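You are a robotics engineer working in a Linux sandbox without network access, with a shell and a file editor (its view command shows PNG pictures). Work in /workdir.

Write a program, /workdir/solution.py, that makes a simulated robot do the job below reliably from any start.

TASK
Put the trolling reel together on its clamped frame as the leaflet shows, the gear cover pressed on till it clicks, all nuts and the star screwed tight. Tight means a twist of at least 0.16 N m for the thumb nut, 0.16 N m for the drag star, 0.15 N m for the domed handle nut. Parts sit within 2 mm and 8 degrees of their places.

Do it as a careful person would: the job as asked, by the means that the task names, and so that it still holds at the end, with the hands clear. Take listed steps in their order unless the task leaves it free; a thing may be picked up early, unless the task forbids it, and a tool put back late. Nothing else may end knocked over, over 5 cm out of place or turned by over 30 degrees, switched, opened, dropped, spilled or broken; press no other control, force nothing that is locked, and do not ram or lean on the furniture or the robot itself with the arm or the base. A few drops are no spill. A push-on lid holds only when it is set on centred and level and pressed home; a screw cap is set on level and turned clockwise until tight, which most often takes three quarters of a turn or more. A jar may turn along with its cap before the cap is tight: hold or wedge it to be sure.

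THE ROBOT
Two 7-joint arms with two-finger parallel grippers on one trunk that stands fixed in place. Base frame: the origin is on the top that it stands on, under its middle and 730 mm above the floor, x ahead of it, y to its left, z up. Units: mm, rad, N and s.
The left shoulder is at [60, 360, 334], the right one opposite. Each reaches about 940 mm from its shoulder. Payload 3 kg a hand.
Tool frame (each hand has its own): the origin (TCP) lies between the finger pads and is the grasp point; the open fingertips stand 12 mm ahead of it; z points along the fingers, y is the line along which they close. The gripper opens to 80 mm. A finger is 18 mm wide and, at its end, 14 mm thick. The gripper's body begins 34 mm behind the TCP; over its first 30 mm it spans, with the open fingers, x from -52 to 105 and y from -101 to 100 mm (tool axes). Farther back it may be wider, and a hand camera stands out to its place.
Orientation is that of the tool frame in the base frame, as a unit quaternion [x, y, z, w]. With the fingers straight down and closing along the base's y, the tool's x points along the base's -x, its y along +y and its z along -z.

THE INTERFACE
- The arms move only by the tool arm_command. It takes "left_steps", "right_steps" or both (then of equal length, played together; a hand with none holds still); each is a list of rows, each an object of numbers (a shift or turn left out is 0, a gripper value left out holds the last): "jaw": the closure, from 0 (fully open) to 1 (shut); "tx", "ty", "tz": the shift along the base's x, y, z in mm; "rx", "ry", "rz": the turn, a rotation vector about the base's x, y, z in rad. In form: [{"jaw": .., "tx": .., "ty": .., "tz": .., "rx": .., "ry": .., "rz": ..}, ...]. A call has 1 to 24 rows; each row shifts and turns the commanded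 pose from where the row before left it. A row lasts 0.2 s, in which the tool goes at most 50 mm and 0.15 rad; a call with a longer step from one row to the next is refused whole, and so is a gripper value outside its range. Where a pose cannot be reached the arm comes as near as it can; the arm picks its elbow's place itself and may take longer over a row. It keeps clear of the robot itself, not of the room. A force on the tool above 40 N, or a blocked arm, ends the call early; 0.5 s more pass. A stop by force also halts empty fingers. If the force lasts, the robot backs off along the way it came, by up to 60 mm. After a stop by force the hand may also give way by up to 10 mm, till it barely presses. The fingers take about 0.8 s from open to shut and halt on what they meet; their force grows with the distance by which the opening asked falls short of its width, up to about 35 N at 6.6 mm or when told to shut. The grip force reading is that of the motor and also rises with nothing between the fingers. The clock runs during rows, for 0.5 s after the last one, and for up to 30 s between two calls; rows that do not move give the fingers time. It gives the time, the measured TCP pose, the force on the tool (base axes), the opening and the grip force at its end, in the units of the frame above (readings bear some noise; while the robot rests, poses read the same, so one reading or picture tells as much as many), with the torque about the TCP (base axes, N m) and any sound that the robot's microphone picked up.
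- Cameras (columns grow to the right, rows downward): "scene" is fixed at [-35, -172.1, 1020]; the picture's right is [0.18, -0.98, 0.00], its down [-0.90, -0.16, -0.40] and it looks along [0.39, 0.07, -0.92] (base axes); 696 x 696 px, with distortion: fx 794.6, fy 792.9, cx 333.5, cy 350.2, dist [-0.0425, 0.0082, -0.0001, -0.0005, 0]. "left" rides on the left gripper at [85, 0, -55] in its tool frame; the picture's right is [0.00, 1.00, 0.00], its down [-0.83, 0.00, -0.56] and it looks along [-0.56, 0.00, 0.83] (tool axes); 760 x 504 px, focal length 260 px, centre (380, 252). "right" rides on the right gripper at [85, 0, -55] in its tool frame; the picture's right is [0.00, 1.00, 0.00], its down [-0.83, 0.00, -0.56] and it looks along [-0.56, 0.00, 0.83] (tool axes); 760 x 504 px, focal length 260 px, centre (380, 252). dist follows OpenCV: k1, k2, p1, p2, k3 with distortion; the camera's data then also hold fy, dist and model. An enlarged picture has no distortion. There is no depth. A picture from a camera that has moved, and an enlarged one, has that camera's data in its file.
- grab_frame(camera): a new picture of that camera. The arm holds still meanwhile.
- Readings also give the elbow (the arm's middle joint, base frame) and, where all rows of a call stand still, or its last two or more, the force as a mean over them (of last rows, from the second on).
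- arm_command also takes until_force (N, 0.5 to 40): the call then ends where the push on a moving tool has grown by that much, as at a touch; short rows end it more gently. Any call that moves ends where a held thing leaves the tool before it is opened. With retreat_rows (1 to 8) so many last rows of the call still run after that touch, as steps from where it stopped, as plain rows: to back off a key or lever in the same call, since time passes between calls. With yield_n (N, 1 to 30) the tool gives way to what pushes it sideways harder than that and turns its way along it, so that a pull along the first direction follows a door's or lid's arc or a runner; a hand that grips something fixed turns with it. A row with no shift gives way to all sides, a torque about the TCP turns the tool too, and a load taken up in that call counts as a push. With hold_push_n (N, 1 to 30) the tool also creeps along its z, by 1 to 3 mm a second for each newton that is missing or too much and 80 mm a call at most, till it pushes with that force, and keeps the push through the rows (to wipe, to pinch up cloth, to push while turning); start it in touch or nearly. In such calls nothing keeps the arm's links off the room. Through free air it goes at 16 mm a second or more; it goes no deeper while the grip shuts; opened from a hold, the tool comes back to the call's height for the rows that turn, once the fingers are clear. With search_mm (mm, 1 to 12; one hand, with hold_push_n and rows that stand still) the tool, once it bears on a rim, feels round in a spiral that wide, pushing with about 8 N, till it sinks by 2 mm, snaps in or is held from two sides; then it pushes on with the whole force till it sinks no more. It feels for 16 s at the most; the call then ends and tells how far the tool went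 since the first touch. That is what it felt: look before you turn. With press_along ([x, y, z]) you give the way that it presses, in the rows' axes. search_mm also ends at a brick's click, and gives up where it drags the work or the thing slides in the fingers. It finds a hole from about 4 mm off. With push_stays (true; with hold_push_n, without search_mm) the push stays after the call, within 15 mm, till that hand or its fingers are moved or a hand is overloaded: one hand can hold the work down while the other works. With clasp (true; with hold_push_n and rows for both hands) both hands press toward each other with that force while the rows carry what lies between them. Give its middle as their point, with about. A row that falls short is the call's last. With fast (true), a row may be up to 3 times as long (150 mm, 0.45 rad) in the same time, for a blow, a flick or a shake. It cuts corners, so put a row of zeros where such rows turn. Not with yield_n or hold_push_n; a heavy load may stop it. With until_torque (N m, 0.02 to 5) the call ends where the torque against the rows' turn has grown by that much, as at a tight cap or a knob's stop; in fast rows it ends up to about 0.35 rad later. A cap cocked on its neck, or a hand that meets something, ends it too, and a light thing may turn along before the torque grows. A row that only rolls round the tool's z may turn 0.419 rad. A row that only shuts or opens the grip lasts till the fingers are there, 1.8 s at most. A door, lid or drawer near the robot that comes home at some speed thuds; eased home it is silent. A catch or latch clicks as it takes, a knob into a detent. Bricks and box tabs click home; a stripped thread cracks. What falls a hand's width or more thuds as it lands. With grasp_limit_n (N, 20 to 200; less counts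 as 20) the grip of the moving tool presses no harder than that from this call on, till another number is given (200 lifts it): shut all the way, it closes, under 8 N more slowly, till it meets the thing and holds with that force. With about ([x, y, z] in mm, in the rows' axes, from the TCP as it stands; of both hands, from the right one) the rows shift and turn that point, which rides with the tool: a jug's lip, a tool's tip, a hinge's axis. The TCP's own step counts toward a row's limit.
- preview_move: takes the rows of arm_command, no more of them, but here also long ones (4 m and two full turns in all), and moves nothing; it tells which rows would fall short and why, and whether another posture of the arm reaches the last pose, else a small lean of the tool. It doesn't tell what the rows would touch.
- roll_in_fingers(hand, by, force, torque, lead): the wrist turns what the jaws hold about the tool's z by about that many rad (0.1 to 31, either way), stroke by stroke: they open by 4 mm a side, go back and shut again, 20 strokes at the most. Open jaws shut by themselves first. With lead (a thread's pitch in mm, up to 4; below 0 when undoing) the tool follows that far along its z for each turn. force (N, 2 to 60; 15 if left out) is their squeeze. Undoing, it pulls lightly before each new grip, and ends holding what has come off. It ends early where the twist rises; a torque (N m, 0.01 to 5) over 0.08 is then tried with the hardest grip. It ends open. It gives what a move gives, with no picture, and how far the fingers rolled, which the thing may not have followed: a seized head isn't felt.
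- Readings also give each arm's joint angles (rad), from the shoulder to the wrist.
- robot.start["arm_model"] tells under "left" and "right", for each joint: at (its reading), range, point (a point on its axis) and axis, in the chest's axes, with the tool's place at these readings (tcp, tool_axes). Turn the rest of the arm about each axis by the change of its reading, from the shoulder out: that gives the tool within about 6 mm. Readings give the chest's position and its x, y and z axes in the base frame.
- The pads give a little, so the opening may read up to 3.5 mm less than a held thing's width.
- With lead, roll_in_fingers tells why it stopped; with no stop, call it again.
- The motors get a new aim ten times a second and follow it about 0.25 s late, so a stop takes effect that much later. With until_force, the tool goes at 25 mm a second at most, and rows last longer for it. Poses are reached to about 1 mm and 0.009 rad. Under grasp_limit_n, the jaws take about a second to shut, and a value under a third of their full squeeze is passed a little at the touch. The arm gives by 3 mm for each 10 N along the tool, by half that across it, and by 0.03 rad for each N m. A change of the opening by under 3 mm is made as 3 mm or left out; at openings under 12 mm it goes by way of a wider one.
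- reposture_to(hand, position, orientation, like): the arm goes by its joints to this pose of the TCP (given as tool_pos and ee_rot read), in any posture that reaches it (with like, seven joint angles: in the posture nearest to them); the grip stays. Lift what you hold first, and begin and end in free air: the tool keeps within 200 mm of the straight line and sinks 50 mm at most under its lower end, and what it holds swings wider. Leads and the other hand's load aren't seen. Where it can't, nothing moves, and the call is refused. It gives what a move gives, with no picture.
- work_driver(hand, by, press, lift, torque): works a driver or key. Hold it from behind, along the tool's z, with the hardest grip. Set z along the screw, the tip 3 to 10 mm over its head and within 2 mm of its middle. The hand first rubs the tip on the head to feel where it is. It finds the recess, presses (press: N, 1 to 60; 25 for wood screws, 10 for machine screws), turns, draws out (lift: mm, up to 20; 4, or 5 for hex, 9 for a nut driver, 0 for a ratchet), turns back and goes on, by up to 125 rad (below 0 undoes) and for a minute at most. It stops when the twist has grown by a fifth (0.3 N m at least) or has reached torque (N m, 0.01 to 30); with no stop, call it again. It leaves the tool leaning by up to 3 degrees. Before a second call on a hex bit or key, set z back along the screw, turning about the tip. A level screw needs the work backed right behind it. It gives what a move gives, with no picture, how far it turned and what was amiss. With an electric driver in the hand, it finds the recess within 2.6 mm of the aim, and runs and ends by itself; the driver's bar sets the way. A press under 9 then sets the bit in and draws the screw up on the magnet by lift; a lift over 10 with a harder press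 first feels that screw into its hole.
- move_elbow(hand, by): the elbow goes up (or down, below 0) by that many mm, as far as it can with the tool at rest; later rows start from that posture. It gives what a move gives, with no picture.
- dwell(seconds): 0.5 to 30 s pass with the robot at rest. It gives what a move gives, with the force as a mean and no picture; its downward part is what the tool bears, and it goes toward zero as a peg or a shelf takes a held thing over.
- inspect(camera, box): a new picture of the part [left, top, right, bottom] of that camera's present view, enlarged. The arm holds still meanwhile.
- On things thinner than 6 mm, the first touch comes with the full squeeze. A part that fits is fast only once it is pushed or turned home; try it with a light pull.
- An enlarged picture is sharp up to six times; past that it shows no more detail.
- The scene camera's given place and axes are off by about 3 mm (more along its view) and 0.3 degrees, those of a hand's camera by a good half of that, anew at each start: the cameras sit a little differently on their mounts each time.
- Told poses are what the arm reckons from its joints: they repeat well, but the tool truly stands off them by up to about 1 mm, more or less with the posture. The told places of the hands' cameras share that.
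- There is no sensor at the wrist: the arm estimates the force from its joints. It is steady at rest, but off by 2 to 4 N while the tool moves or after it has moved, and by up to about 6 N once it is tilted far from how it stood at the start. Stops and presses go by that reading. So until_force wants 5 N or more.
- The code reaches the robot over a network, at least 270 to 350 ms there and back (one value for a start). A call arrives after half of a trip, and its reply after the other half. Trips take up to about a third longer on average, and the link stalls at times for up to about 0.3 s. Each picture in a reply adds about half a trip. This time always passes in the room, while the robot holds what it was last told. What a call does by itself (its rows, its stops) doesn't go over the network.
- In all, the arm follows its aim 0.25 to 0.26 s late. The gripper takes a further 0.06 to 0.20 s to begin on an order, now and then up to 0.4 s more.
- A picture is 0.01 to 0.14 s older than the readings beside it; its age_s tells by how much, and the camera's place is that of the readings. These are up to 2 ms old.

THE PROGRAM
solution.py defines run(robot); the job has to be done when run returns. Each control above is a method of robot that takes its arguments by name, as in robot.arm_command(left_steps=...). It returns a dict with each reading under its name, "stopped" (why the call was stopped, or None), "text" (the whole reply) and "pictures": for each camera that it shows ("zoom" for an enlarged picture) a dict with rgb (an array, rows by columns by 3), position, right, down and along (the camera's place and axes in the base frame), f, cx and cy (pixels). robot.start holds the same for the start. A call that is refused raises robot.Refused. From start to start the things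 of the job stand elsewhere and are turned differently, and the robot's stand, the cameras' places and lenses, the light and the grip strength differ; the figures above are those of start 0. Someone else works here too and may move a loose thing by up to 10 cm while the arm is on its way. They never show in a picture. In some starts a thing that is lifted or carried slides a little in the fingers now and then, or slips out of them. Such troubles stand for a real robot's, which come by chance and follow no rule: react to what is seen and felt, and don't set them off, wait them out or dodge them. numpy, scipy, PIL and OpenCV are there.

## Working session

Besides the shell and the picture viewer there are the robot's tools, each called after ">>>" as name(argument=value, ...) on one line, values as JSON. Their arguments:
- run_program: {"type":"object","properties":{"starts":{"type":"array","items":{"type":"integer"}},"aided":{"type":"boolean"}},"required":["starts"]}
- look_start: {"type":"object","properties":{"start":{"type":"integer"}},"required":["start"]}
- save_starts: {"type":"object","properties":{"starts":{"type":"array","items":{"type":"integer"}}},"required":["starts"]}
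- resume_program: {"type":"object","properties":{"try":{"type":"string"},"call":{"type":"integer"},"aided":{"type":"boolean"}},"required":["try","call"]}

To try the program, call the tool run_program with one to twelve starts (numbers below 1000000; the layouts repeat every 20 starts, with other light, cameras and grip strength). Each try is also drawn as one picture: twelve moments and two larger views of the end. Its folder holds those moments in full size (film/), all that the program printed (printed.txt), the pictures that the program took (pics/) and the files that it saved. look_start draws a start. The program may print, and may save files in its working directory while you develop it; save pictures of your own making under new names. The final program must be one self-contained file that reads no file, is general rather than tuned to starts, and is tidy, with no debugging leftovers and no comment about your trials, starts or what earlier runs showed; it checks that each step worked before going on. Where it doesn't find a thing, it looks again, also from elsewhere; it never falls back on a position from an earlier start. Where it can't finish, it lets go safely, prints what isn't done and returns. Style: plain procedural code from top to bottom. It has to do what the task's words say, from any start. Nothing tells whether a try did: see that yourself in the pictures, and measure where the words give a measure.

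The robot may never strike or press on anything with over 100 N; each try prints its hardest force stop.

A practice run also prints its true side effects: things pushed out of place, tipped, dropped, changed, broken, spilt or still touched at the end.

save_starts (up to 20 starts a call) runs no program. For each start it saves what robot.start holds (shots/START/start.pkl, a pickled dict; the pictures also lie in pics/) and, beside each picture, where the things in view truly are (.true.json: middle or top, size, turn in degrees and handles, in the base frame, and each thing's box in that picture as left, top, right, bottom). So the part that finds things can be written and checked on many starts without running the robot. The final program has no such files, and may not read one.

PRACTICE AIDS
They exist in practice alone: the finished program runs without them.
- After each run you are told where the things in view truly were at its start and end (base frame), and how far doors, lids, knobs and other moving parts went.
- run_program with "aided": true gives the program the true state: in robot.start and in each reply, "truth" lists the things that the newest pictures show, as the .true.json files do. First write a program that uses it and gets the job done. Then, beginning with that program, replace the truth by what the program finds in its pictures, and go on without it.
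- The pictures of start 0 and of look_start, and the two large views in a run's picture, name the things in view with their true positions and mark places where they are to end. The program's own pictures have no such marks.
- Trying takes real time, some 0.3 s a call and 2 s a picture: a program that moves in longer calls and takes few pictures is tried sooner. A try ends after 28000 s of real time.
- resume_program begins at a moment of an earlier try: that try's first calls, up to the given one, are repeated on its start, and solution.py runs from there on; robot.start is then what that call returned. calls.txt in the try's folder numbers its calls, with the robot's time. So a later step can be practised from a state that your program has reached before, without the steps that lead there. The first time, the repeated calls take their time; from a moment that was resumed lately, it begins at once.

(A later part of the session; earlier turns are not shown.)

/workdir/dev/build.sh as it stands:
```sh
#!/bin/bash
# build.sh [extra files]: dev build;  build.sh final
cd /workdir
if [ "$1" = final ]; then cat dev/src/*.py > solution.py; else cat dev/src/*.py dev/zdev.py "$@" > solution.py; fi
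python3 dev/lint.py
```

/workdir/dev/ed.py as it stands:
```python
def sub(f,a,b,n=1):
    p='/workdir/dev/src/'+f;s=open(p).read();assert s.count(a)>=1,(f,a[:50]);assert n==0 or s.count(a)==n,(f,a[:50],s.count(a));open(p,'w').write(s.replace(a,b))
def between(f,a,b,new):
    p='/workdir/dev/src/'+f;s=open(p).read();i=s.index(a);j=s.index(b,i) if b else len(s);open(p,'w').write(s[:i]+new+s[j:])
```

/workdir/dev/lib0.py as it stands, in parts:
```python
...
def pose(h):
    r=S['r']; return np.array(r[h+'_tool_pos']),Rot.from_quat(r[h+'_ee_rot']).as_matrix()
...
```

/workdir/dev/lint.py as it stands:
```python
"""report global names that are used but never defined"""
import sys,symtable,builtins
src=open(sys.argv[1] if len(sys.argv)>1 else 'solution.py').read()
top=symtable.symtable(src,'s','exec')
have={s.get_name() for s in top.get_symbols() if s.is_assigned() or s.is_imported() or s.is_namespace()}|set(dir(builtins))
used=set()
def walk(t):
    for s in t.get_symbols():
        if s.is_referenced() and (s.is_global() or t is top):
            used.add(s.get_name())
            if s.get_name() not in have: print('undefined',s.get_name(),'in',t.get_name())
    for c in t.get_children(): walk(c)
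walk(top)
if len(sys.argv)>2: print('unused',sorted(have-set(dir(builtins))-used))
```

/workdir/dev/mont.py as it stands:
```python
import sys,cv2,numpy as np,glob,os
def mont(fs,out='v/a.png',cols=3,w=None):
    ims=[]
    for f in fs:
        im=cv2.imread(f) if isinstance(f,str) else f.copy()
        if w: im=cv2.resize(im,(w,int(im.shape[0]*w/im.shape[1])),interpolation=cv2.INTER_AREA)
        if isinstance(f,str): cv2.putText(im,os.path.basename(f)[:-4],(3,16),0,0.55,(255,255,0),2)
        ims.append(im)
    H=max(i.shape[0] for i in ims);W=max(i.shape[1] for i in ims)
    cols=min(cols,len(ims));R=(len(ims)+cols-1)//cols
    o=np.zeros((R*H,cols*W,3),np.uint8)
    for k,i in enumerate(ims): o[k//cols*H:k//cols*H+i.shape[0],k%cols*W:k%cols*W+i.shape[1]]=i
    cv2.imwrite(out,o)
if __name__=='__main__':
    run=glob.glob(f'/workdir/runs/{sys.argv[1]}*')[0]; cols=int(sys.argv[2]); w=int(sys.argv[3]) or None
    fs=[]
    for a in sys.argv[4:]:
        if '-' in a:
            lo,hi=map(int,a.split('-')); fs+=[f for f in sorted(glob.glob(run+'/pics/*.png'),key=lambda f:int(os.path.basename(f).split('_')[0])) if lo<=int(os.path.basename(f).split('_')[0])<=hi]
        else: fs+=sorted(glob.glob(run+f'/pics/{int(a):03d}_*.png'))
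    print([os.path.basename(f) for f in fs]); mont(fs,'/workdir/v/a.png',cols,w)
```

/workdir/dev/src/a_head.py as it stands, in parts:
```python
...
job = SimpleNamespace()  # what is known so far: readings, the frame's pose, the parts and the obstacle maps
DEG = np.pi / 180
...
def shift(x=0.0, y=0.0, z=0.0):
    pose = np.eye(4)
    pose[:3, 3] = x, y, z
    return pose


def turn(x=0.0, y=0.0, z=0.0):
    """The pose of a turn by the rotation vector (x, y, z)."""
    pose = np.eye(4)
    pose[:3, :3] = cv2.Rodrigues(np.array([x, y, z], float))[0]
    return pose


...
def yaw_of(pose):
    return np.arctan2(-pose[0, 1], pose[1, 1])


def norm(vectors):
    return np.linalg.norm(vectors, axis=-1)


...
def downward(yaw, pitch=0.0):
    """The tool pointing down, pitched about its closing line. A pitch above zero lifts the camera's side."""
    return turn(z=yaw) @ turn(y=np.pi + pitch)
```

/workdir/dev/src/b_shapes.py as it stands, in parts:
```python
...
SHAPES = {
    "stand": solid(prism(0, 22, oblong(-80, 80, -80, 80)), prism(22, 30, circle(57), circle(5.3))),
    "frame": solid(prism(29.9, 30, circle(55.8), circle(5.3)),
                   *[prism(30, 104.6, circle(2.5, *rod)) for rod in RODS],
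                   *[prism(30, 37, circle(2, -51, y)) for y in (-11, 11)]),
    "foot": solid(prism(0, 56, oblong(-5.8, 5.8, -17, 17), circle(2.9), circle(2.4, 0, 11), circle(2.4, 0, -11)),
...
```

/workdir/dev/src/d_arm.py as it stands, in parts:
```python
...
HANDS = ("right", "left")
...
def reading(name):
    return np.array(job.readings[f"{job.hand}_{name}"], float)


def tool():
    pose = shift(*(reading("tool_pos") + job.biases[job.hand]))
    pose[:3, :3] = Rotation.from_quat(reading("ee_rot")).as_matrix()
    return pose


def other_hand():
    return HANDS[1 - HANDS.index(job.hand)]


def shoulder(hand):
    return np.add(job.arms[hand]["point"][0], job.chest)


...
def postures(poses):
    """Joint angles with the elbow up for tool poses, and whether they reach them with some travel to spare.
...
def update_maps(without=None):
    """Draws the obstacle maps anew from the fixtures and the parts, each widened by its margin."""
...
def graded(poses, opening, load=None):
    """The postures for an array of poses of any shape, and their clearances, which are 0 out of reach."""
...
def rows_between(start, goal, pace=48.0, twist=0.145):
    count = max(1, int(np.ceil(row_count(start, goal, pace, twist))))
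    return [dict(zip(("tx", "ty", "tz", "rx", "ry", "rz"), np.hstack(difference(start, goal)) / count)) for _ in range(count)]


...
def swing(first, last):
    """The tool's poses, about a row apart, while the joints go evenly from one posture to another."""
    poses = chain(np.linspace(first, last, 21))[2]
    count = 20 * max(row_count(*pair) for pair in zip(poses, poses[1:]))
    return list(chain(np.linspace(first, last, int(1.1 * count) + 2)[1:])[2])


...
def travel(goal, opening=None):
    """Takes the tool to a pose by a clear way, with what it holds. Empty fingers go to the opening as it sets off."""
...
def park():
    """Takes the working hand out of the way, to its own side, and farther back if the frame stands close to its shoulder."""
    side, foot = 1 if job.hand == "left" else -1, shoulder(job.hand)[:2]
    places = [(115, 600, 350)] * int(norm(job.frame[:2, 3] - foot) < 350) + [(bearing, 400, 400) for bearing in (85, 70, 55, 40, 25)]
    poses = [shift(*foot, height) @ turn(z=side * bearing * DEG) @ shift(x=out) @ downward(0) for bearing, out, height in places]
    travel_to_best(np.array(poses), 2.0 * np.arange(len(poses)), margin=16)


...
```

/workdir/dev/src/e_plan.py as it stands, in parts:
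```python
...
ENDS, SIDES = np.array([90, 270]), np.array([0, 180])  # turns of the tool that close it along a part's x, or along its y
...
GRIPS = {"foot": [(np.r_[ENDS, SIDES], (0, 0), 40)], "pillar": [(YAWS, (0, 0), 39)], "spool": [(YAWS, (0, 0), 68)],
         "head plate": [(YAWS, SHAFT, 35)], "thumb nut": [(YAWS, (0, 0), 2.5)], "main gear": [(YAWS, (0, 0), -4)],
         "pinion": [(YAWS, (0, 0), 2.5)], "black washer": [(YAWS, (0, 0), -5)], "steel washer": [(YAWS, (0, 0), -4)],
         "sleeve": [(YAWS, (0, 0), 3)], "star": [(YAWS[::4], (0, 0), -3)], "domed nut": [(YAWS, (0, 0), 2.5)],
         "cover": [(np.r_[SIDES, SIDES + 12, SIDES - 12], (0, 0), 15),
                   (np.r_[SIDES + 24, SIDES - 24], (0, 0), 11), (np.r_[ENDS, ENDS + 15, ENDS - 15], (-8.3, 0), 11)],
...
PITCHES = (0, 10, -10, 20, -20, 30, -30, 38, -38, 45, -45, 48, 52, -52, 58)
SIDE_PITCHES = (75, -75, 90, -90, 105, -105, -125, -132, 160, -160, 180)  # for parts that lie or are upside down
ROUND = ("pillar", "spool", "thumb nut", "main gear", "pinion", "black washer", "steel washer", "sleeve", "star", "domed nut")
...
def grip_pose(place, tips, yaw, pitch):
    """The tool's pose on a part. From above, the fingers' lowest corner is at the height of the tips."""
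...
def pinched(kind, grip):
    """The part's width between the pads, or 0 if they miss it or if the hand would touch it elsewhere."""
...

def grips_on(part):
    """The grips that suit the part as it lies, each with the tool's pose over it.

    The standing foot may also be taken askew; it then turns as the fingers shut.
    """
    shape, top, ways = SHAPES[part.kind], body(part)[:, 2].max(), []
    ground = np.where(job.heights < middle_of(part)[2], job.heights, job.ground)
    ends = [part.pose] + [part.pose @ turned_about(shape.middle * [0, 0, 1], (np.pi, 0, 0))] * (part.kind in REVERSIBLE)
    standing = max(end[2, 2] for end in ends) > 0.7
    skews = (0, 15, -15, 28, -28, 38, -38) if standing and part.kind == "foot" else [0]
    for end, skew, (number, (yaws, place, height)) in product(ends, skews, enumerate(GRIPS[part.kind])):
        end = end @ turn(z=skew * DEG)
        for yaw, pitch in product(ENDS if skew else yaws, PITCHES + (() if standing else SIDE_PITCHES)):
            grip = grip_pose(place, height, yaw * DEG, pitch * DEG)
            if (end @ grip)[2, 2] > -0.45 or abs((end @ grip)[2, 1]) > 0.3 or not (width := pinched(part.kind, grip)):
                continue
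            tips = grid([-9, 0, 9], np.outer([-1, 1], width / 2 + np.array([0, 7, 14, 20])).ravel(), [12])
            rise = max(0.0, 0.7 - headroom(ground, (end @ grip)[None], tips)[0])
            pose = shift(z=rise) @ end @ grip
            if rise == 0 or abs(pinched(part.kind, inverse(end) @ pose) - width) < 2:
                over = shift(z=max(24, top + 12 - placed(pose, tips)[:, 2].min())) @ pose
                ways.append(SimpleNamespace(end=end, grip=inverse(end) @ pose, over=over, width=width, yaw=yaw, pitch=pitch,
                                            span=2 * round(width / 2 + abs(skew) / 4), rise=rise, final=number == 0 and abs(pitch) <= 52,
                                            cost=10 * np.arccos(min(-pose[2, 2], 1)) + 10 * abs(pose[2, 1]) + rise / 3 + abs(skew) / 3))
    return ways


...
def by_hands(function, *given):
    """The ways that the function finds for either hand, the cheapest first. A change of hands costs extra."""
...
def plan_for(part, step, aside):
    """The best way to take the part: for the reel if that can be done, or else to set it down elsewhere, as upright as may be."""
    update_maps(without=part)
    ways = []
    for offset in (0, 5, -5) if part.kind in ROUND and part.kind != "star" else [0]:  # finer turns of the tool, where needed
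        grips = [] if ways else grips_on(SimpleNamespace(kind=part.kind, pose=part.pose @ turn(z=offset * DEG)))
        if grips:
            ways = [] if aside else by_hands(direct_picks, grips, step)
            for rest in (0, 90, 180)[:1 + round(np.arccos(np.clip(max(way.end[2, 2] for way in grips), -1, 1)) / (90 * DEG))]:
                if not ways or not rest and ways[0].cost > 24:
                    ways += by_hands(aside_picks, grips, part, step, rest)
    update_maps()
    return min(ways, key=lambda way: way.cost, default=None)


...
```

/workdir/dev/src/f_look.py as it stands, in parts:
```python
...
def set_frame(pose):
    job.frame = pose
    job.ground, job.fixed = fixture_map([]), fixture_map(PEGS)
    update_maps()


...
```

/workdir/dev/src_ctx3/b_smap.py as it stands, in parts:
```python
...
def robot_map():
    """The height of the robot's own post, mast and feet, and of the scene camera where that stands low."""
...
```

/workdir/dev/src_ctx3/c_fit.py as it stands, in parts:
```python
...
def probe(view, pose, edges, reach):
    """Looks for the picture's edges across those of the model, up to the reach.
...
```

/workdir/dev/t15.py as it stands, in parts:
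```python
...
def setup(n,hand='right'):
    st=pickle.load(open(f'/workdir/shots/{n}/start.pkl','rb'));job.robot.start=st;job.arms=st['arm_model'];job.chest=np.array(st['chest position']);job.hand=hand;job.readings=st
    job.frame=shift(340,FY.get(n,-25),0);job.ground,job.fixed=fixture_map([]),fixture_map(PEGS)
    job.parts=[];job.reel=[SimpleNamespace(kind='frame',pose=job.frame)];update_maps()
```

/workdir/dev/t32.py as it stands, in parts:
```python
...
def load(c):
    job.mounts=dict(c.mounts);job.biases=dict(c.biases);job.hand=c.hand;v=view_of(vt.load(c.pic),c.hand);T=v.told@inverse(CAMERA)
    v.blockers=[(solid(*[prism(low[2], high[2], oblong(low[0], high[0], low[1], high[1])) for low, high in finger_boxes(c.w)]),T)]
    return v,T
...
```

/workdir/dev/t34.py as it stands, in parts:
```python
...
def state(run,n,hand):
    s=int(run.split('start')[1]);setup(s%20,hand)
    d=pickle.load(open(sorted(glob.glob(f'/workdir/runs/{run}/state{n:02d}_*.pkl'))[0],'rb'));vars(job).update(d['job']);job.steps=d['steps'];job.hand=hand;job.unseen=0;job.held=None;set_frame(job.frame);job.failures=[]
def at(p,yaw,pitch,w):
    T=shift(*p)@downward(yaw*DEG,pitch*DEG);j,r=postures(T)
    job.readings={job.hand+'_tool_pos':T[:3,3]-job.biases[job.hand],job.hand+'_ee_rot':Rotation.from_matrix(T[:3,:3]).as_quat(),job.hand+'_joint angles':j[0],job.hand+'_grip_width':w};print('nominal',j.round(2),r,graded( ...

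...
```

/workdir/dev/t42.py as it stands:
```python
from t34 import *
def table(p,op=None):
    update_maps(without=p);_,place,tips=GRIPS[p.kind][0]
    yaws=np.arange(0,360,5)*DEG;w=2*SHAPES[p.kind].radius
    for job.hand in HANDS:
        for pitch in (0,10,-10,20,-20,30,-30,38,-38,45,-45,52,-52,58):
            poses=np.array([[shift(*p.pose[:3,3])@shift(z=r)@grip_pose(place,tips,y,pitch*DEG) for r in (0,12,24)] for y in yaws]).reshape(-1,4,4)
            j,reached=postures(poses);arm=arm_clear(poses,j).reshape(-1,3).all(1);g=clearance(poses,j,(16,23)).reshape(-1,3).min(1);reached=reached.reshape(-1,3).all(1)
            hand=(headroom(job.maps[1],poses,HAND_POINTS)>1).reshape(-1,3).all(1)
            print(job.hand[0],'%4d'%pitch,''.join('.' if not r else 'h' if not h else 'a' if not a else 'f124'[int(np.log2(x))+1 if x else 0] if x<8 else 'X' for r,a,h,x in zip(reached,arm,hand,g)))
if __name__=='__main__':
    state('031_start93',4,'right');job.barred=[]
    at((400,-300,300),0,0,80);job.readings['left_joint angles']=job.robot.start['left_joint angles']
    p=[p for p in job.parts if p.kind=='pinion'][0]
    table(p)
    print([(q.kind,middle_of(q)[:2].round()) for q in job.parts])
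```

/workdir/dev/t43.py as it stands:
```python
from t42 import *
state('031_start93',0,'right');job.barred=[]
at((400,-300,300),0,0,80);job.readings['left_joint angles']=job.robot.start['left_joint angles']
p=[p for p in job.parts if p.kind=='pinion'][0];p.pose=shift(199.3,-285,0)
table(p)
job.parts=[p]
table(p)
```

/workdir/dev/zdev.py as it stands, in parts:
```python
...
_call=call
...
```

```bash
cd /workdir; ls shots/13/pics; ls runs/031_start93/film | head -20; cd dev; export OMP_NUM_THREADS=1; python3 t43.py
```

```text
000_left.json
000_left.png
000_left.true.json
000_right.json
000_right.png
000_right.true.json
000_scene.json
000_scene.png
000_scene.true.json
00_0s.png
01_52s.png
02_109s.png
03_197s.png
04_317s.png
05_512s.png
06_840s.png
07_1033s.png
08_1276s.png
09_1580s.png
10_1959s.png
11_2294s.png
nominal [[ 0.17 -0.61  0.    2.74 -0.    1.01  0.17]] [ True] [16.]
r    0 ........................................................................
r   10 ........................................................................
r  -10 ........................................................................
r   20 ........................................................................
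r  -20 ........................................................................
r   30 hhhhhhhhhh22hhh......................................................hhh
r  -30 .................................hhhhhhhhhhhhhhhhhh.....................
r   38 hhhhhhhhhhhhhhhhhhhhhhh......................................hhhhhhhhhhh
r  -38 .........................hhhhhhhhhhhhhhhhhhhhhhhhhhhhhhhhhh.............
r   45 hhhhhhhhhhhhhhhhhhhhhhhhhh................................hhhhhhhhhhhhhh
r  -45 ......................hhhhhhhhhhhhhhhhhhhhhhhhhhhhhhhhhhhhhhhhh.........
r   52 hhhhhhhhhhhhhhhhhhhhhhhhhhhhh..........................hhhhhhhhhhhhhhhhh
r  -52 ...................hhhhhhhhhhhhhhhhhhhhhhhhhhhhhhhhhhhhhhhhhhhhhh.......
r   58 hhhhhhhhhhhhhhhhhhhhhhhhhhhhhhhh.....................hhhhhhhhhhhhhhhhhhh
l    0 hhhhhhhh........hhhhhhhhhhhhhhhhhhhhhhhhhhhhhhhaaahhhhhhhhhhhhhhhhhhhhhh
l   10 hhhhhhhhhhh.......hhhhhhhhhhhhhhhhhhhhhhhhhhhhhhhhhhhhhhhhhhhhhhhhhhhhhh
l  -10 hhhhh..........hhhhhhhhhhhhhhhhhhhhhhhhhhhhhhhaaaaahhhhhhhhhhhhhhhhhhhhh
l   20 hhhhhhhhhhhhhhh.........hhhhhhhhhhhhhhhhhhhhhhhhhhhhhhhhhhhhhhhhhhhhhhhh
l  -20 hh............hhhhhhhhhhhhhhhhhhhhhhhhhhhhhhhhhhhhhhhh......hhhhhhhhhhhh
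l   30 hhhhhhhhhh22hhhhh........hhhhhhhhhhhhhhhhhhhhhhhhhhhhhhhhhhhhhhhhhhhhhhh
l  -30 ..............hhhhhhhhhhhhhhhhhhhhhhhhhhhhhhhhhhhhhhh........hhhhhhhh...
l   38 hhhhhhhhhhhhhhhh..........hhhhhhhhhhhhhhhhhhhhhhhhhhh........hhhhhhhhhhh
l  -38 ..............hhh........hhhhhhhhhhhhhhhhhhhhhhhhhhh....................
l   45 hhhhhhhhhhhhhh..............hhhhhhhhhhhhhhhhhhhhh................hhhhhhh
l  -45 .............................hhhhhhhhhhhhhhhhhhhhh......................
l   52 hhhhhhhhhhhh.................hhhhhhhhhhhhhhhhh......................hhhh
l  -52 ................................hhhhhhhhhhhhhhhh........................
l   58 hhhhhhhhhhhh..................hhhhhhhhhhhhhhh........................hhh
r    0 ........................................................................
r   10 ........................................................................
r  -10 ........................................................................
r   20 ........................................................................
r  -20 ........................................................................
r   30 hhhhhhhhhh22hhh......................................................hhh
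r  -30 .................................hhhhhhhhhhhhhhhhhh.....................
r   38 hhhhhhhhhhhhhhhhhhhhhhh......................................hhhhhhhhhhh
r  -38 .........................hhhhhhhhhhhhhhhhhhhhhhhhhhhhhhhhhh.............
r   45 hhhhhhhhhhhhhhhhhhhhhhhhhh................................hhhhhhhhhhhhhh
r  -45 ......................hhhhhhhhhhhhhhhhhhhhhhhhhhhhhhhhhhhhhhhhh.........
r   52 hhhhhhhhhhhhhhhhhhhhhhhhhhhhh..........................hhhhhhhhhhhhhhhhh
r  -52 ...................hhhhhhhhhhhhhhhhhhhhhhhhhhhhhhhhhhhhhhhhhhhhhh.......
r   58 hhhhhhhhhhhhhhhhhhhhhhhhhhhhhhhh.....................hhhhhhhhhhhhhhhhhhh
l    0 hhhhhhhh........hhhhhhhhhhhhhhhhhhaaaaaaaahhhaaaaahhhhhhhhhhhhhhhhhhhhhh
l   10 hhhhhhhhhhh.......hhhhhhhhhhhhhhhhhhhhhhhhhhhhhhhhhhhhhhhhhhhhhhhhhhhaah
l  -10 hhhhh..........hhhhhhhhhhhhhhhhhhahhhhhhhhhhhhaaaaahhhhhhhhhhhhhhhhhhhhh
l   20 hhhhhhhhhhhhhhh.........hhhhhhhhhhhhhhhhhhhhhhhhhhhhhhhhhhhhhhhhhhhhhh4h
l  -20 hh............hhhhhhhhhhhhhhhhhhhhhhhhhhhhhhhhhhhhhhhh......hhhhhhhhhhhh
l   30 hhhhhhhhhh22hhhhh........hhhhhhhhhhhhhhhhhhhhhhhhhhhhhhhhhhhhhhhhhhhhhhh
l  -30 ..............hhhhhhhhhhhhhhhhhhhhhhhhhhhhhhhhhhhhhhh........hhhhhhhh...
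l   38 hhhhhhhhhhhhhhhh..........hhhhhhhhhhhhhhhhhhhhhhhhhhh........hhhhhhhhhhh
l  -38 ..............hhh........hhhhhhhhhhhhhhhhhhhhhhhhhhh....................
l   45 hhhhhhhhhhhhhh..............hhhhhhhhhhhhhhhhhhhhh................hhhhhhh
l  -45 .............................hhhhhhhhhhhhhhhhhhhhh......................
l   52 hhhhhhhhhhhh.................hhhhhhhhhhhhhhhhh......................hhhh
l  -52 ................................hhhhhhhhhhhhhhhh........................
l   58 hhhhhhhhhhhh..................hhhhhhhhhhhhhhh........................hhh
```

View /workdir/shots/13/pics/000_scene.png

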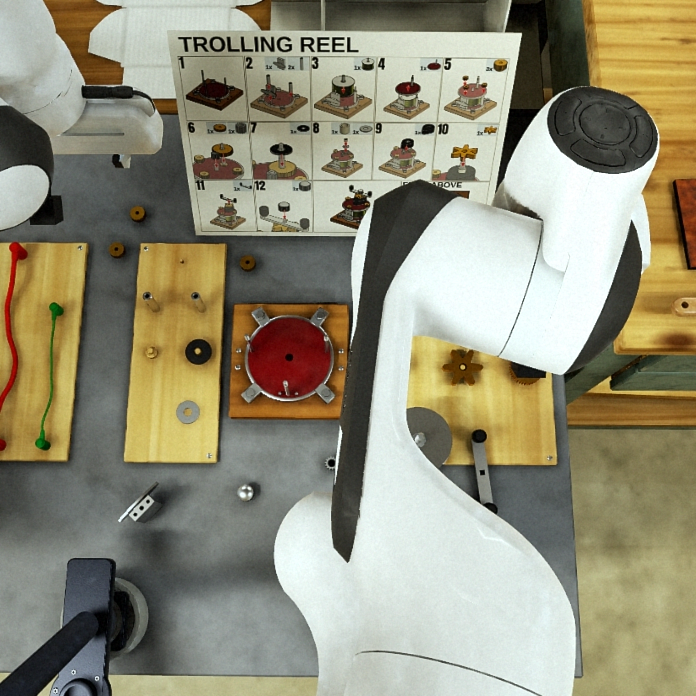

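```bash
cd /workdir; ls runs/*/probe.txt; cat $(ls runs/*/probe.txt | tail -1) | cut -c1-220; grep PREVIEW runs/031_start93/log.txt | head -3 | cut -c1-400
```

```text
runs/030_start6/probe.txt
RIGHT vertical; columns r
z 20 yaw 0   ok    ok    ok    ok  R 31- R 61- B 82-
z 20 yaw -60   ok    ok    ok    ok  B  9- B 40- B 60-
z 20 yaw -120   ok    ok    ok    ok  R 32- B 43- R 83-
z 20 yaw -180   ok    ok    ok    ok  B  9+ B  4- B 25-
z 20 yaw 60   ok    ok    ok    ok  B 11- B 42- B 61-
z 60 yaw 0   ok    ok    ok  R 27- R 57- R 87- R106-
z 60 yaw -60   ok    ok    ok  R 27+ R 57- R 87- R107-
z 60 yaw -120   ok    ok    ok  R 27+ R 57- R 88- R  3-
z 60 yaw -180 R  2+ R  2+ R  2+ R  2+ R  2+ R  2- R  2-
z 60 yaw 60   ok    ok    ok  R 26+ R 57- R 87- R106-
z 115 yaw 0   ok    ok  R 22+ R 52+ R 81+ B 16- B 26-
z 115 yaw -60   ok    ok  R 22+ R 52+ R 81+ B 16- B 28-
z 115 yaw -120   ok    ok  R 22+ R 53+ R 83- R 18- R 28-
z 115 yaw -180 R  5+ R  5+ R  5+ R  5+ R  5+ R  5+ R  5-
z 115 yaw 60   ok    ok  R 22+ R 52+ R 81- B 34- B 44-
z 180 yaw 0   ok    ok  B 27- B 57- B  6- B 22- B 34-
z 180 yaw -60   ok    ok  B 25- B 55- B  5- B 19- B 31-
z 180 yaw -120   ok    ok  B 25- B 55- B  5- B 21- B 31-
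z 180 yaw -180 R  2+ R  2+ R  2- R  2- R  2- R  2- R  2-
z 180 yaw 60   ok    ok  B 27- B 57- B  6- B 21- B 31-
RIGHT pitched yaw 0, z 50
pitch 15   ok    ok  B 13- R 42- R 62- R 77-
pitch 30   ok    ok    ok  R 26- B 30- B 45-
pitch 45   ok    ok    ok    ok    ok  B 18-
pitch 60   ok    ok    ok    ok    ok    ok 
LEFT, right parked 115 600 [-1.126, 0.241, -0.956, 1.831, 0.216, 1.182, -0.148] columns x at y=-374 | (289,-425)
z 50 yaw 0 p 0   ok  A 49- B 41- A 50- A 72-
z 50 yaw 0 p 20   ok    ok  A 58- R 16- A 24-
z 50 yaw 0 p 40 R 51-   ok  B  8- R 42- R 30-
z 50 yaw 45 p 0 A 57- A 36- A 62- A 36- A112-
z 50 yaw 45 p 30   ok    ok  B 17-   ok  B 30-
z 50 yaw 90 p 0 A 88- A104- A124- A124- A170-
z 50 yaw 90 p 30 A 35+ A 19- A 55- A 38+ A129-
z 50 yaw -90 p -30   ok  B 32- B 32-   ok  B 47-
z 50 yaw 180 p 0 B164+ B173- B193- B207- B241-
z 50 yaw -135 p 0   ok  A 20- A 17- A 45- A 80-
z 120 yaw 0 p 0 A 40- A 60- A 21- A 12- A 78-
z 120 yaw 0 p 20   ok  A 20- A 40- R 12- A 45-
z 120 yaw 0 p 40 R 35-   ok    ok  R 37- R 24-
z 120 yaw 45 p 0 A 23- A 42- A 61- A 51- A107-
z 120 yaw 45 p 30   ok    ok  A 29-   ok  A 31-
z 120 yaw 90 p 0 A 76- A 90- A110- A115- A158-
z 120 yaw 90 p 30 A 23+ A 44- A 66- A 64+ A124-
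z 120 yaw -90 p -30   ok  B 17- A 42-   ok  A 54-
z 120 yaw 180 p 0 B138- B149- B172- B187- B224-
z 120 yaw -135 p 0 A 44- A  5- A 25- A 19- A 84-
LEFT, right parked 85 400 [-0.857, -0.581, -0.522, 2.381, -0.291, 1.292, 0.267] columns x at y=-374 | (289,-425)
z 50 yaw 0 p 0   ok  A 50- A 41- R 31- A 72-
z 50 yaw 0 p 20   ok    ok  B 58- R 15- R 60-
z 50 yaw 0 p 40 R 51-   ok  B  8- R 42- R 30-
z 50 yaw 45 p 0 A 51- A 47- A 75- A 55- A121-
z 50 yaw 45 p 30   ok    ok  B 19-   ok  B 29-
z 50 yaw 90 p 0 A 90+ A110- A132- A126- A175-
z 50 yaw 90 p 30 A 47+ A 48- A 86- A 38+ A140-
z 50 yaw -90 p -30   ok  B 31- B 32-   ok  B 46-
z 50 yaw 180 p 0 B164+ B173- B193- B207- B241-
z 50 yaw -135 p 0   ok  A 34- A  8- R 33- A 70-
z 120 yaw 0 p 0 A 30- A 60- A 32- A 56- A 78-
z 120 yaw 0 p 20   ok    ok  A 40- R 13- A 11-
z 120 yaw 0 p 40 R 37-   ok    ok  R 36- R 24-
z 120 yaw 45 p 0 A 18- A 48- A 72- A 33- A114-
z 120 yaw 45 p 30   ok    ok  A 49-   ok  A 21-
z 120 yaw 90 p 0 A 80- A 96- A117- A115- A163-
z 120 yaw 90 p 30 A 30+ A 58- A 84- A 63+ A134-
z 120 yaw -90 p -30   ok  B 17- A 42-   ok  A 30-
z 120 yaw 180 p 0 B138- B149- B171- B187- B224-
z 120 yaw -135 p 0 A 35- A 60- A 36- A 50- A 75-
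LEFT, right parked 150 600 [-1.527, 0.358, -1.223, 1.826, 0.363, 1.21, -0.25] columns x at y=-374 | (289,-425)
z 50 yaw 0 p 0   ok  B 46- B 41- A 49- A 48-
z 50 yaw 0 p 20   ok    ok  B 59- R 16- A 24-
z 50 yaw 0 p 40 R 58-   ok  B  8- R 43- R 31-
z 50 yaw 45 p 0 A 34- A  8- A 24- A 15- A 88-
z 50 yaw 45 p 30   ok    ok  B 19-   ok  B 29-
z 50 yaw 90 p 0 A 68+ A 84- A101- A106- A150-
z 50 yaw 90 p 30   ok  B 32- B 22- A 53+ A 90-
z 50 yaw -90 p -30   ok  B 32- B 33-   ok  B 47-
z 50 yaw 180 p 0 B164+ B173- B193- B207- B241-
z 50 yaw -135 p 0   ok  A 11- A 15- A 41- A 50-
z 120 yaw 0 p 0 A 20- A 30- A 20- A 18- A 56-
z 120 yaw 0 p 20   ok    ok  A 30- R 13- A 22-
z 120 yaw 0 p 40 R 31-   ok    ok  R 38- R 26-
z 120 yaw 45 p 0 A  6- A 22- A 37- A 35- A 86-
z 120 yaw 45 p 30   ok    ok  B 20-   ok  A 60-
z 120 yaw 90 p 0 A 60- A 74- A 91- A 97- A140-
z 120 yaw 90 p 30 A 56+ A 13- A 24- A 38+ A 94-
z 120 yaw -90 p -30   ok  B 19- A 44-   ok  A 45-
z 120 yaw 180 p 0 B138- B149- B171- B187- B224-
z 120 yaw -135 p 0 A 20- A 40- A 21- A  8- A 62-
 : the arm would meet the robot's body; short by  mm and  rad; no clear posture reaches the last pose from here)
 : joint ,  at its end ( is at the shoulder); short by  mm and  rad; no clear posture reaches the last pose from here; it does with the tool turned by [-, , ] rad about the base axes)
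 : joint  at its end ( is at the shoulder); short by  mm and  rad; no clear posture reaches the last pose from here; it does with the tool turned by [, , ] rad about the base axes)
 : the arm would meet the other arm; short by  mm and  rad; no clear posture reaches the last pose from here; it does with the tool turned by [, , -] rad about the base axes)
 : the arm would meet the other arm; short by  mm and  rad; no clear posture reaches the last pose from here; it does with the tool turned by [-, , -] rad about the base axes)
 : joint ,  at its end ( is at the shoulder); short by  mm and  rad; no clear posture reaches the last pose from here; it does with the tool turned by [, , ] rad about the base axes)
 : joint  at its end ( is at the shoulder); short by  mm and  rad; no clear posture reaches the last pose from here)
 : the arm is stretched; short by  mm and  rad; no clear posture reaches the last pose from here; it does with the tool turned by [-, , ] rad about the base axes)
 : the arm would meet the other arm; short by  mm and  rad; no clear posture reaches the last pose from here; it does with the tool turned by [-, -, ] rad about the base axes)
 : joint  at its end ( is at the shoulder); short by  mm and  rad; no clear posture reaches the last pose from here; it does with the tool turned by [-, , ] rad about the base axes)
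 : joint ,  at its end ( is at the shoulder); short by  mm and  rad; no clear posture reaches the last pose from here; it does with the tool turned by [, -, ] rad about the base axes)
 : the arm would meet the robot's body; short by  mm and  rad; no clear posture reaches the last pose from here; it does with the tool turned by [, , ] rad about the base axes)
 : the arm would meet the robot's body; short by  mm and  rad; no clear posture reaches the last pose from here; it does with the tool turned by [-, -, ] rad about the base axes)
 : joint  at its end ( is at the shoulder); short by  mm and  rad; another posture of the arm reaches the last pose)
 : the arm would meet the robot's body; short by  mm and  rad; another posture of the arm reaches the last pose)
 : the arm would meet the robot's body; short by  mm and  rad; no clear posture reaches the last pose from here; it does with the tool turned by [-, , ] rad about the base axes)
 : the arm would meet the robot's body; short by  mm and  rad; no clear posture reaches the last pose from here; it does with the tool turned by [-, , -] rad about the base axes)
 : joint ,  at its end ( is at the shoulder); short by  mm and  rad; no clear posture reaches the last pose from here)
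 : joint ,  at its end ( is at the shoulder); short by  mm and  rad; another posture of the arm reaches the last pose)
 : the arm is stretched; short by  mm and  rad; no clear posture reaches the last pose from here)
 : the arm would meet the other arm; short by  mm and  rad; no clear posture reaches the last pose from here; it does with the tool turned by [-, , ] rad about the base axes)
 : the arm would meet the robot's body; short by  mm and  rad; no clear posture reaches the last pose from here; it does with the tool turned by [, , -] rad about the base axes)
 : the arm would meet the other arm; short by  mm and  rad; no clear posture reaches the last pose from here)
 : the arm would meet the other arm; short by  mm and  rad; another posture of the arm reaches the last pose)
 : the arm would meet the robot's body; short by  mm and  rad; no clear posture reaches the last pose from here; it does with the tool turned by [, -, ] rad about the base axes)
527   PREVIEW l [ 201.5 -285.3   41.2] y-7.0 t20.0 left hand would fall short: row 15 (row 15: the arm would meet the robot's body; short by 19.0 mm and 0.0 rad; no clear posture reaches the last pose from here; it does with the tool turned by [-0.244
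1597   PREVIEW l [ 201.7 -285.2   41.1] y-7.0 t20.0 left hand would fall short: row 15 (row 15: the arm would meet the robot's body; short by 19.0 mm and 0.0 rad; no clear posture reaches the last pose from here; it does with the tool turned by [-0.244
1643   PREVIEW l [ 201.5 -285.3   40.9] y-7.0 t20.0 left hand would fall short: row 15 (row 15: the arm would meet the robot's body; short by 17.0 mm and 0.0 rad; no clear posture reaches the last pose from here; it does with the tool turned by [-0.244
```

```bash
cd /workdir; cat dev/t15.py dev/t16.py dev/V.py; python3 - <<'E'
import pickle
d=pickle.load(open('/workdir/shots/13/start.pkl','rb'))
for k,v in d['arm_model']['right'].items(): print(k,v)
E
```

```text
from V import *
import pickle
def setup(n,hand='right'):
    st=pickle.load(open(f'/workdir/shots/{n}/start.pkl','rb'));job.robot.start=st;job.arms=st['arm_model'];job.chest=np.array(st['chest position']);job.hand=hand;job.readings=st
    job.frame=shift(340,FY.get(n,-25),0);job.ground,job.fixed=fixture_map([]),fixture_map(PEGS)
    job.parts=[];job.reel=[SimpleNamespace(kind='frame',pose=job.frame)];update_maps()
from t15 import *
import pickle
fits=[r for f in glob.glob('/tmp/cl?.pkl') for r in pickle.load(open(f,'rb'))]
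def parts_of(n):
    P=true_parts(n)
    for p in P:
        if p.tilt>3 or p.kind in('cover','star'):
            r=[r for r in fits if r['n']==n and r['kind']==p.kind and norm(r['c']-p.centre)<2]
            if r:
                q=r[0]['pose'];p.pose=shift(*(p.centre-placed(q,SHAPES[p.kind].middle)))@q
    return P

def sequence(n,verbose=False):
    setup(n,'right');job.parts=parts_of(n);job.failures=[];out=[];T=time.time()
    steps=job.steps=leaflet_steps()
    for step in steps:
        if step.kind=='head plate':
            for p in job.parts:
                if p.kind!='head plate' and norm(p.pose[:2,3]-job.frame[:2,3])<220 and shut_in(p):
                    w=plan_for(p,[s for s in steps if s.kind==p.kind][0],True)
                    out.append(f"EARLY {p.kind}({p.centre[0]:.0f},{p.centre[1]:.0f}) "+(f"{w.hand[0]}{w.pitch}>({w.spot[0,3]:.0f},{w.spot[1,3]:.0f});" if w else 'NONE;'))
                    if w: p.pose=at_rest(p.kind,w.spot)
        cand=[p for p in job.parts if p.kind==step.kind]
        if cand:
            p=cand[0];s=''
            for k in range(3):
                w=plan_for(p,step,False)
                if w is None: s+=' NONE';break
                job.hand=w.hand;s+=f" {w.hand[0]}{w.pitch}/{w.cost:.0f}"
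                if w.spot is None: break
                s+=f">({w.spot[0,3]:.0f},{w.spot[1,3]:.0f})";p.pose=at_rest(p.kind,w.spot)
            if verbose or not((s[2]=='0' or s[2:4]=='10' or s[2:5]=='-10') and '>' not in s and w.cost<11): out.append(f"{p.kind}({p.centre[0]:.0f},{p.centre[1]:.0f}){'T' if p.tilt>3 else ''}:{s};")
            job.parts=[q for q in job.parts if q is not p]
        step.part=SimpleNamespace(kind=step.kind,pose=step.seat)
        if step.thread:
            update_maps();k=by_hands(strokes,step,62 if step.kind=='star' else 29)
            if not k: out.append('NOSTROKE '+step.kind)
            elif k[0].pitch or k[0].sweep<1.8: out.append(f"stroke {k[0].hand[0]} {k[0].pitch/DEG:.0f} {k[0].sweep/DEG:.0f};")
            if k: job.hand=k[0].hand
            step.part.pose=shift(z=-step.thread[1])@step.seat
        job.reel.append(step.part)
    print(n,'%.0fs'%(time.time()-T),' '.join(out),flush=True)
if __name__=='__main__':
    for n in map(int,sys.argv[1:]): sequence(n)
"""dev helpers: loads the source pieces as one module"""
import sys,glob,json,types,cv2,numpy as np,os,time
sys.path.insert(0,'/workdir/dev')
import vt,mock
from mont import mont
S=types.ModuleType('S')
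for f in sorted(glob.glob('/workdir/dev/src/*.py')): exec(compile(open(f).read(),f,'exec'),S.__dict__)
globals().update({k:v for k,v in S.__dict__.items() if not k.startswith('__')})
np.set_printoptions(precision=2,suppress=True,linewidth=170)
job.mounts={k:np.eye(4) for k in('left','right','scene')};job.biases={k:np.zeros(3) for k in job.mounts};job.failures=[];job.barred=[];job.mistakes=[];job.unseen=0;job.held=None;job.hard_places=[];job.dropped=set()
import pickle;job.robot=SimpleNamespace(start=pickle.load(open('/workdir/shots/0/start.pkl','rb')))
NAMES={'reel pillar':'pillar','reel foot':'foot','wound reel spool':'spool','reel head plate':'head plate','small pinion':'pinion','main gear':'main gear','black drag washer':'black washer','steel washer':'steel washer','white spacer sleeve':'sleeve','reel handle':'handle','thumb nut':'thumb nut','gear cover':'cover','drag star':'star','domed handle nut':'domed nut'}
FY={3:-225,13:-225,6:-425,10:-425}
RUNS={int(d.split('start')[1]):d for d in sorted(glob.glob('/workdir/runs/01[56]_*'))}
def zooms(d):
    fs=sorted(glob.glob(d+'/pics/*_zoom.png'),key=lambda f:int(os.path.basename(f).split('_')[0]))
    out=[]
    for f in fs:
        v=view_of(vt.load(f),'right');v.name=os.path.basename(f)[:-9];out.append(v)
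    return out
def true_parts(n):
    out=[]
    for t in mock.truth(n):
        if t['name'] in NAMES:
            k=NAMES[t['name']];yaw=(t['yaw']+90)*DEG
            if k=='cover': yaw=(t['yaw']+90)*DEG
            out.append(SimpleNamespace(kind=k,centre=np.array(t['centre']),tilt=t['tilt'],pose=shift(*t['centre'])@turn(z=yaw)@shift(*-SHAPES[k].middle)))
    return out
def overlay(view,shape,pose,size=400,pad=8,others=(),gamma=.7,text='',col=(0,255,0)):
    into=inverse(eye_of(view))@pose
    u=pixels(view,placed(into,shape.skin));c=(u.min(0)+u.max(0))/2;h=np.ptp(u,axis=0).max()/2*1.15+pad
    s=size/2/h;M=np.array([[s,0,size/2-s*c[0]],[0,s,size/2-s*c[1]]])
    im=cv2.warpAffine(view.levels[0][...,::-1],M,(size,size),flags=cv2.INTER_CUBIC)
    im=(255*(im/255.)**gamma).astype(np.uint8)
    e=edges_in(view,shape,pose,others)
    for p in pixels(view,placed(into,e[:,0])):
        cv2.circle(im,tuple(np.rint((M@[*p,1])*8).astype(int)),9,col,-1,cv2.LINE_AA,3)
    cv2.putText(im,text,(2,14),0,.5,(255,255,0),1)
    return im
def calibrated(n):
    Z=zooms(RUNS[n]);job.mounts['right']=np.eye(4)
    job.frame=fit(SHAPES['frame'],shift(340,FY.get(n,-25),0),Z[9:14],[5,5,1,.003,.003,.05],(6,3,1.5,.8,.6),mount=True)
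    job.ground,job.fixed=fixture_map([]),fixture_map(PEGS)
    return Z
def sees(v,p,minpx=0):
    l=placed(inverse(eye_of(v)),p);return l[2]>0 and in_picture(v,pixels(v,l),20) and v.f/l[2]>minpx
def closeups(Z,p):
    """close-up views aimed at a true part"""
    out=[]
    for v in Z[14:]:
        l=placed(inverse(eye_of(v)),p.centre);u=pixels(v,l)
        if l[2]>0 and norm((u-v.size/2)/v.size)<.13: out.append(v)
    return out
def fit_true(p,vs,shape=None):
    s=shape or SHAPES[p.kind];q=shift(*(job.frame[:3,3]-[340,round((job.frame[1,3]+25)/200)*200-25,0]))@p.pose
    opts=[q]
    if p.kind=='pinion': opts=[q@turn(z=a*DEG) for a in(0,6.4,12.8,19.2)]
    if p.kind in('cover',): opts=[q,shift(*placed(q,s.middle))@turn(z=np.pi)@shift(*-placed(q,s.middle))@q]
    if p.kind=='star': opts=[q,q@turn(z=np.pi/6)]
    r=[fit(s,o,vs,[2,2,1,.003,.003,.05],(2,1,.5)) for o in opts]
    sc=[agreement(p.kind,o,vs,.3) for o in r]
    return r[np.argmax(sc)],max(sc)
at [-0.29007, -0.89361, -0.02618, 2.75238, -0.02147, 1.28299, -0.30089]
range [[-2.86234, 2.86234], [-1.72788, 1.72788], [-2.86234, 2.86234], [0.10472, 3.03687], [-2.86234, 2.86234], [-0.57596, 3.12414], [-3.64774, 2.07694]]
point [[60.0, -360.0, 0.0], [60.0, -360.0, 0.0], [-176.0, -289.6, 198.0], [-127.1, -306.4, 262.3], [246.5, -424.0, 232.3], [246.5, -424.0, 232.3], [330.5, -450.0, 125.2]]
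axis [[0.0, 0.0, 1.0], [0.286, 0.9582, 0.0], [-0.7468, 0.2229, 0.6266], [0.3016, 0.9532, 0.0204], [0.9158, -0.2837, -0.2842], [0.2958, 0.9553, -0.0002], [-0.0004, -0.0001, -1.0]]
slides [False, False, False, False, False, False, False]
tcp [330.5, -450.0, 25.2]
tool_axes [[-1.0, -0.0006, 0.0004], [-0.0006, 1.0, -0.0001], [-0.0004, -0.0001, -1.0]]
```

```bash
cd /workdir/dev; export OMP_NUM_THREADS=1; python3 - <<'E'
from ed import *
sub('e_plan.py','''def grips_on(part):
    """The grips that suit the part as it lies, each with the tool's pose over it.

    The standing foot may also be taken askew; it then turns as the fingers shut.
    """''','''def grips_on(part, drag=0):
    """The grips that suit the part as it lies, each with the tool's pose over it.

    The standing foot may also be taken askew; it then turns as the fingers shut. With a drag the tool stands that far
    beside the part, and one finger draws the part over to the other.
    """''')
sub('e_plan.py','''    for end, skew, (number, (yaws, place, height)) in product(ends, skews, enumerate(GRIPS[part.kind])):
        end = end @ turn(z=skew * DEG)
        for yaw, pitch in product(ENDS if skew else yaws, PITCHES + (() if standing else SIDE_PITCHES)):
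            grip = grip_pose(place, height, yaw * DEG, pitch * DEG)
            if (end @ grip)[2, 2] > -0.45 or abs((end @ grip)[2, 1]) > 0.3 or not (width := pinched(part.kind, grip)):
                continue
''','''    for lying, skew, (number, (yaws, place, height)) in product(ends, skews, enumerate(GRIPS[part.kind])):
        for yaw, pitch in product(ENDS if skew else yaws, PITCHES + (() if standing else SIDE_PITCHES)):
            grip, end = grip_pose(place, height, yaw * DEG, pitch * DEG), lying @ turn(z=skew * DEG)
            end = shift(*drag * (end @ grip)[:2, 1]) @ end
            if (end @ grip)[2, 2] > -0.45 or abs((end @ grip)[2, 1]) > 0.3 or not 0 < (width := pinched(part.kind, grip)) < 74 - 2 * abs(drag):
                continue
''')
sub('e_plan.py','''span=2 * round(width / 2 + abs(skew) / 4), rise''','''span=2 * round(width / 2 + abs(skew) / 4 + abs(drag)), rise''')
sub('e_plan.py','''    for offset in (0, 5, -5) if part.kind in ROUND and part.kind != "star" else [0]:  # finer turns of the tool, where needed
        grips = [] if ways else grips_on(SimpleNamespace(kind=part.kind, pose=part.pose @ turn(z=offset * DEG)))
''','''    offsets = (0, 5, -5) if part.kind in ROUND and part.kind != "star" else [0]  # finer turns of the tool, where needed
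    for drags, offset in product(([0], [12, -12], [24, -24]), offsets):
        turned = SimpleNamespace(kind=part.kind, pose=part.pose @ turn(z=offset * DEG))
        grips = [] if ways else [grip for drag in drags for grip in grips_on(turned, drag)]
''')
E
cat > t44.py <<'E'
from t34 import *
for n in (0,4):
    state('031_start93',n,'right');job.barred=[]
    at((400,-300,300),0,0,80);job.readings['left_joint angles']=job.robot.start['left_joint angles']
    p=[p for p in job.parts if p.kind=='pinion'][0];p.pose=shift(199.3,-285,0)
    update_maps(without=p)
    for drag in (0,12,-12,24,-24,28,-28):
        W=[w for off in (0,5,-5) for w in by_hands(picks,grips_on(SimpleNamespace(kind=p.kind,pose=p.pose@turn(z=off*DEG)),drag))]
        W=sorted({(w.hand,w.pitch,round(yaw_of(w.over)/DEG)):w for w in sorted(W,key=lambda w:-w.cost)}.values(),key=lambda w:w.cost)
        print(n,drag,len(W),' '.join('%s%d/%.0f:%.0f'%(w.hand[0],w.pitch,yaw_of(w.over)/DEG,w.cost) for w in W[:16]))
print({k:(round(2*s.radius)) for k,s in SHAPES.items()})
E
python3 t44.py
```

```text
nominal [[ 0.17 -0.61  0.    2.74 -0.    1.01  0.17]] [ True] [16.]
0 0 4 l30/50:11 l30/55:11 r30/50:16 r30/55:16
0 12 0 
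0 -12 5 l20/60:11 l-20/-120:15 l20/55:16 l30/55:16 r30/55:20
0 24 5 r45/90:15 l30/30:16 r48/90:16 r30/30:20 r38/85:22
0 -24 2 l-20/-120:10 l-20/-125:15
0 28 7 r38/85:15 r48/85:16 l30/30:16 r45/85:16 r30/30:20 r48/90:21 r45/90:22
0 -28 3 l-20/-125:7 l-20/-120:10 l20/45:11
nominal [[ 0.17 -0.61  0.    2.74 -0.    1.01  0.17]] [ True] [16.]
4 0 1 l20/-10:9
4 12 1 l20/-10:9
4 -12 3 l20/60:11 l-20/-120:15 l20/55:16
4 24 1 l20/10:14
4 -24 2 l-20/-120:10 l-20/-125:15
4 28 1 l20/10:14
4 -28 2 l-20/-125:7 l-20/-120:10
{'stand': 228, 'frame': 134, 'foot': 72, 'pillar': 57, 'spool': 111, 'head plate': 136, 'thumb nut': 26, 'main gear': 45, 'pinion': 22, 'black washer': 36, 'steel washer': 32, 'sleeve': 23, 'cover': 75, 'star': 56, 'handle': 116, 'domed nut': 28}
```

```bash
cd /workdir/dev; cat > x_probe2.py <<'E'


def run(robot):
    import re,pickle
    vars(job).update(robot=robot, readings=robot.start, arms=robot.start["arm_model"], chest=np.array(robot.start["chest position"]),
                     mounts={hand: np.eye(4) for hand in HANDS}, biases={hand: np.zeros(3) for hand in HANDS},
                     hand=HANDS[0], held=None, aim=np.eye(4), frame=shift(340,-225), parts=[], reel=[], clicked=False,
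                     failures=[], barred=[], mistakes=[], hard_places=[], lost=[], dropped=set(), surveys=0, stale=False)
    job.unseen=120;set_frame(job.frame)
    rs=np.random.RandomState(1);data=[];foot=shoulder('right')*[1,1,0]
    def sample(n):
        k=0
        while k<n:
            b=rs.uniform(-20,75)*DEG;out=np.array([np.cos(b),np.sin(b),0]);G=shift(*(foot+rs.uniform(125,270)*out+[0,0,rs.choice([10,10,20,40,80,120])]))@downward(rs.uniform(-np.pi,np.pi),rs.uniform(-52,55)*DEG)
            M=shift(*(out*(360-norm(G[:2,3]-foot[:2]))+[0,0,30]))@G
            j,r=postures([M,G])
            if not r.all() or abs(j[0,6]-j[1,6])>1.5: continue
            k+=1
            across=swing(reading('joint angles'),j[0])[:-1]+[M]
            P=[tool(),*across[:-1][::1+len(across)//16],M,G];rows=[rows_between(*p,4000,4)[0] for p in zip(P,P[1:])]
            try: t=_call("preview_move",**{job.hand+"_steps":rows})["text"]
            except Setback as e: t='REFUSED'
            data.append(dict(hand=job.hand,G=G,M=M,j=j[1],n=len(rows),text=t,other=job.readings[other_hand()+'_joint angles']))
        pickle.dump(data,open('probe.pkl','wb'))
    job.hand='left';park();job.hand='right'
    travel(shift(420,-360,220)@downward(-1));sample(500)
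    park();job.hand='left';travel(shift(340,-150,200)@downward(0));sample(1000)
E
./build.sh dev/x_probe2.py
```

```text
(no output)
```

>>> run_program(starts=[13])

```text
start 13: the program ran to its end; ended at 545 s after 1512 calls; force stops 0; side effects: none; picture: runs/032_start13/film.png
truly, at the start (base frame, mm): reel pillar middle [415.0, -100.0, 36.0], turned -90.0 degrees; reel pillar middle [415.0, -35.0, 36.0], turned -90.0 degrees; reel foot middle [140.0, -41.0, 28.0], turned 137.0 degrees; wound reel spool middle [223.0, -393.0, 54.0], turned 77.0 degrees; reel head plate middle [445.0, -393.0, 43.0], turned -90.0 degrees; small pinion middle [200.0, -283.0, 7.0], turned 0.0 degrees; main gear middle [330.0, -547.0, 19.0], turned -90.0 degrees; black drag washer middle [350.0, -100.0, 19.0], turned -90.0 degrees; steel washer middle [268.0, -88.0, 9.0], turned -70.0 degrees; white spacer sleeve middle [414.0, -548.0, 16.0], turned 1.0 degrees; reel handle middle [188.0, -483.0, 22.0], turned -173.0 degrees; thumb nut middle [483.0, -162.0, 7.0], turned 142.0 degrees; thumb nut middle [558.0, 0.0, 7.0], turned 49.0 degrees; thumb nut middle [502.0, 26.0, 7.0], turned 117.0 degrees; gear cover middle [334.0, -350.0, 20.0], turned -14.0 degrees; drag star middle [330.0, -460.0, 19.0], turned -90.0 degrees
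truly, at the end (base frame, mm): reel pillar middle [415.0, -100.0, 36.0], turned -90.0 degrees; reel pillar middle [415.0, -35.0, 36.0], turned -90.0 degrees; reel foot middle [140.0, -41.0, 28.0], turned 137.0 degrees; wound reel spool middle [223.0, -393.0, 54.0], turned 77.0 degrees; reel head plate middle [445.0, -393.0, 43.0], turned -90.0 degrees; small pinion middle [200.0, -283.0, 7.0], turned 0.0 degrees; main gear middle [330.0, -547.0, 19.0], turned -90.0 degrees; black drag washer middle [350.0, -100.0, 19.0], turned -90.0 degrees; steel washer middle [268.0, -88.0, 9.0], turned -70.0 degrees; white spacer sleeve middle [414.0, -548.0, 16.0], turned 1.0 degrees; reel handle middle [188.0, -483.0, 22.0], turned -173.0 degrees; thumb nut middle [483.0, -162.0, 7.0], turned 142.0 degrees; thumb nut middle [558.0, 0.0, 7.0], turned 49.0 degrees; thumb nut middle [502.0, 26.0, 7.0], turned 117.0 degrees; gear cover middle [334.0, -350.0, 20.0], turned -14.0 degrees; drag star middle [330.0, -460.0, 19.0], turned -90.0 degrees
```

```bash
cd /workdir/dev; export OMP_NUM_THREADS=1; ls ../runs/032_start13; cat > t45.py <<'E'
from t34 import *
import re,collections
D=pickle.load(open('/workdir/runs/032_start13/probe.pkl','rb'))
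setup(13);job.parts=[];job.reel=[];job.fixed=robot_map();update_maps()
for d in D:
    t=d['text'];m=re.search(r'fall short: row\S* (\d+)',t)
    d['res']='ok' if 'fall short' not in t and t!='REFUSED' else 'ref' if t=='REFUSED' else ('early' if int(m[1])<d['n'] else '')+('A' if 'other arm' in t else 'B' if 'body' in t else 'S' if 'itself' in t else 'R')
    m=re.search(r'short by ([\d.]+) mm and ([\d.]+)',t);d['short']=float(m[1]) if m else 0
    job.hand=d['hand'];d['mine']=int(graded(d['G'][None],30)[1][0])
if __name__=='__main__':
    for h in HANDS: print(h,sorted(collections.Counter((d['res'],d['mine']>0) for d in D if d['hand']==h).items()))
    print(D[-1]['other'])
E
python3 t45.py
```

```text
calls.txt
film
film.png
log.txt
pics
printed.txt
probe.pkl
solution.py
right [(('B', False), 92), (('B', True), 8), (('R', False), 6), (('R', True), 5), (('earlyB', False), 2), (('ok', False), 187), (('ok', True), 200)]
left [(('A', False), 110), (('B', False), 330), (('B', True), 7), (('earlyA', False), 2), (('earlyB', False), 1), (('ok', False), 300), (('ok', True), 250)]
[-1.471, 0.169, -0.569, 1.836, 0.098, 1.168, -0.066]
```

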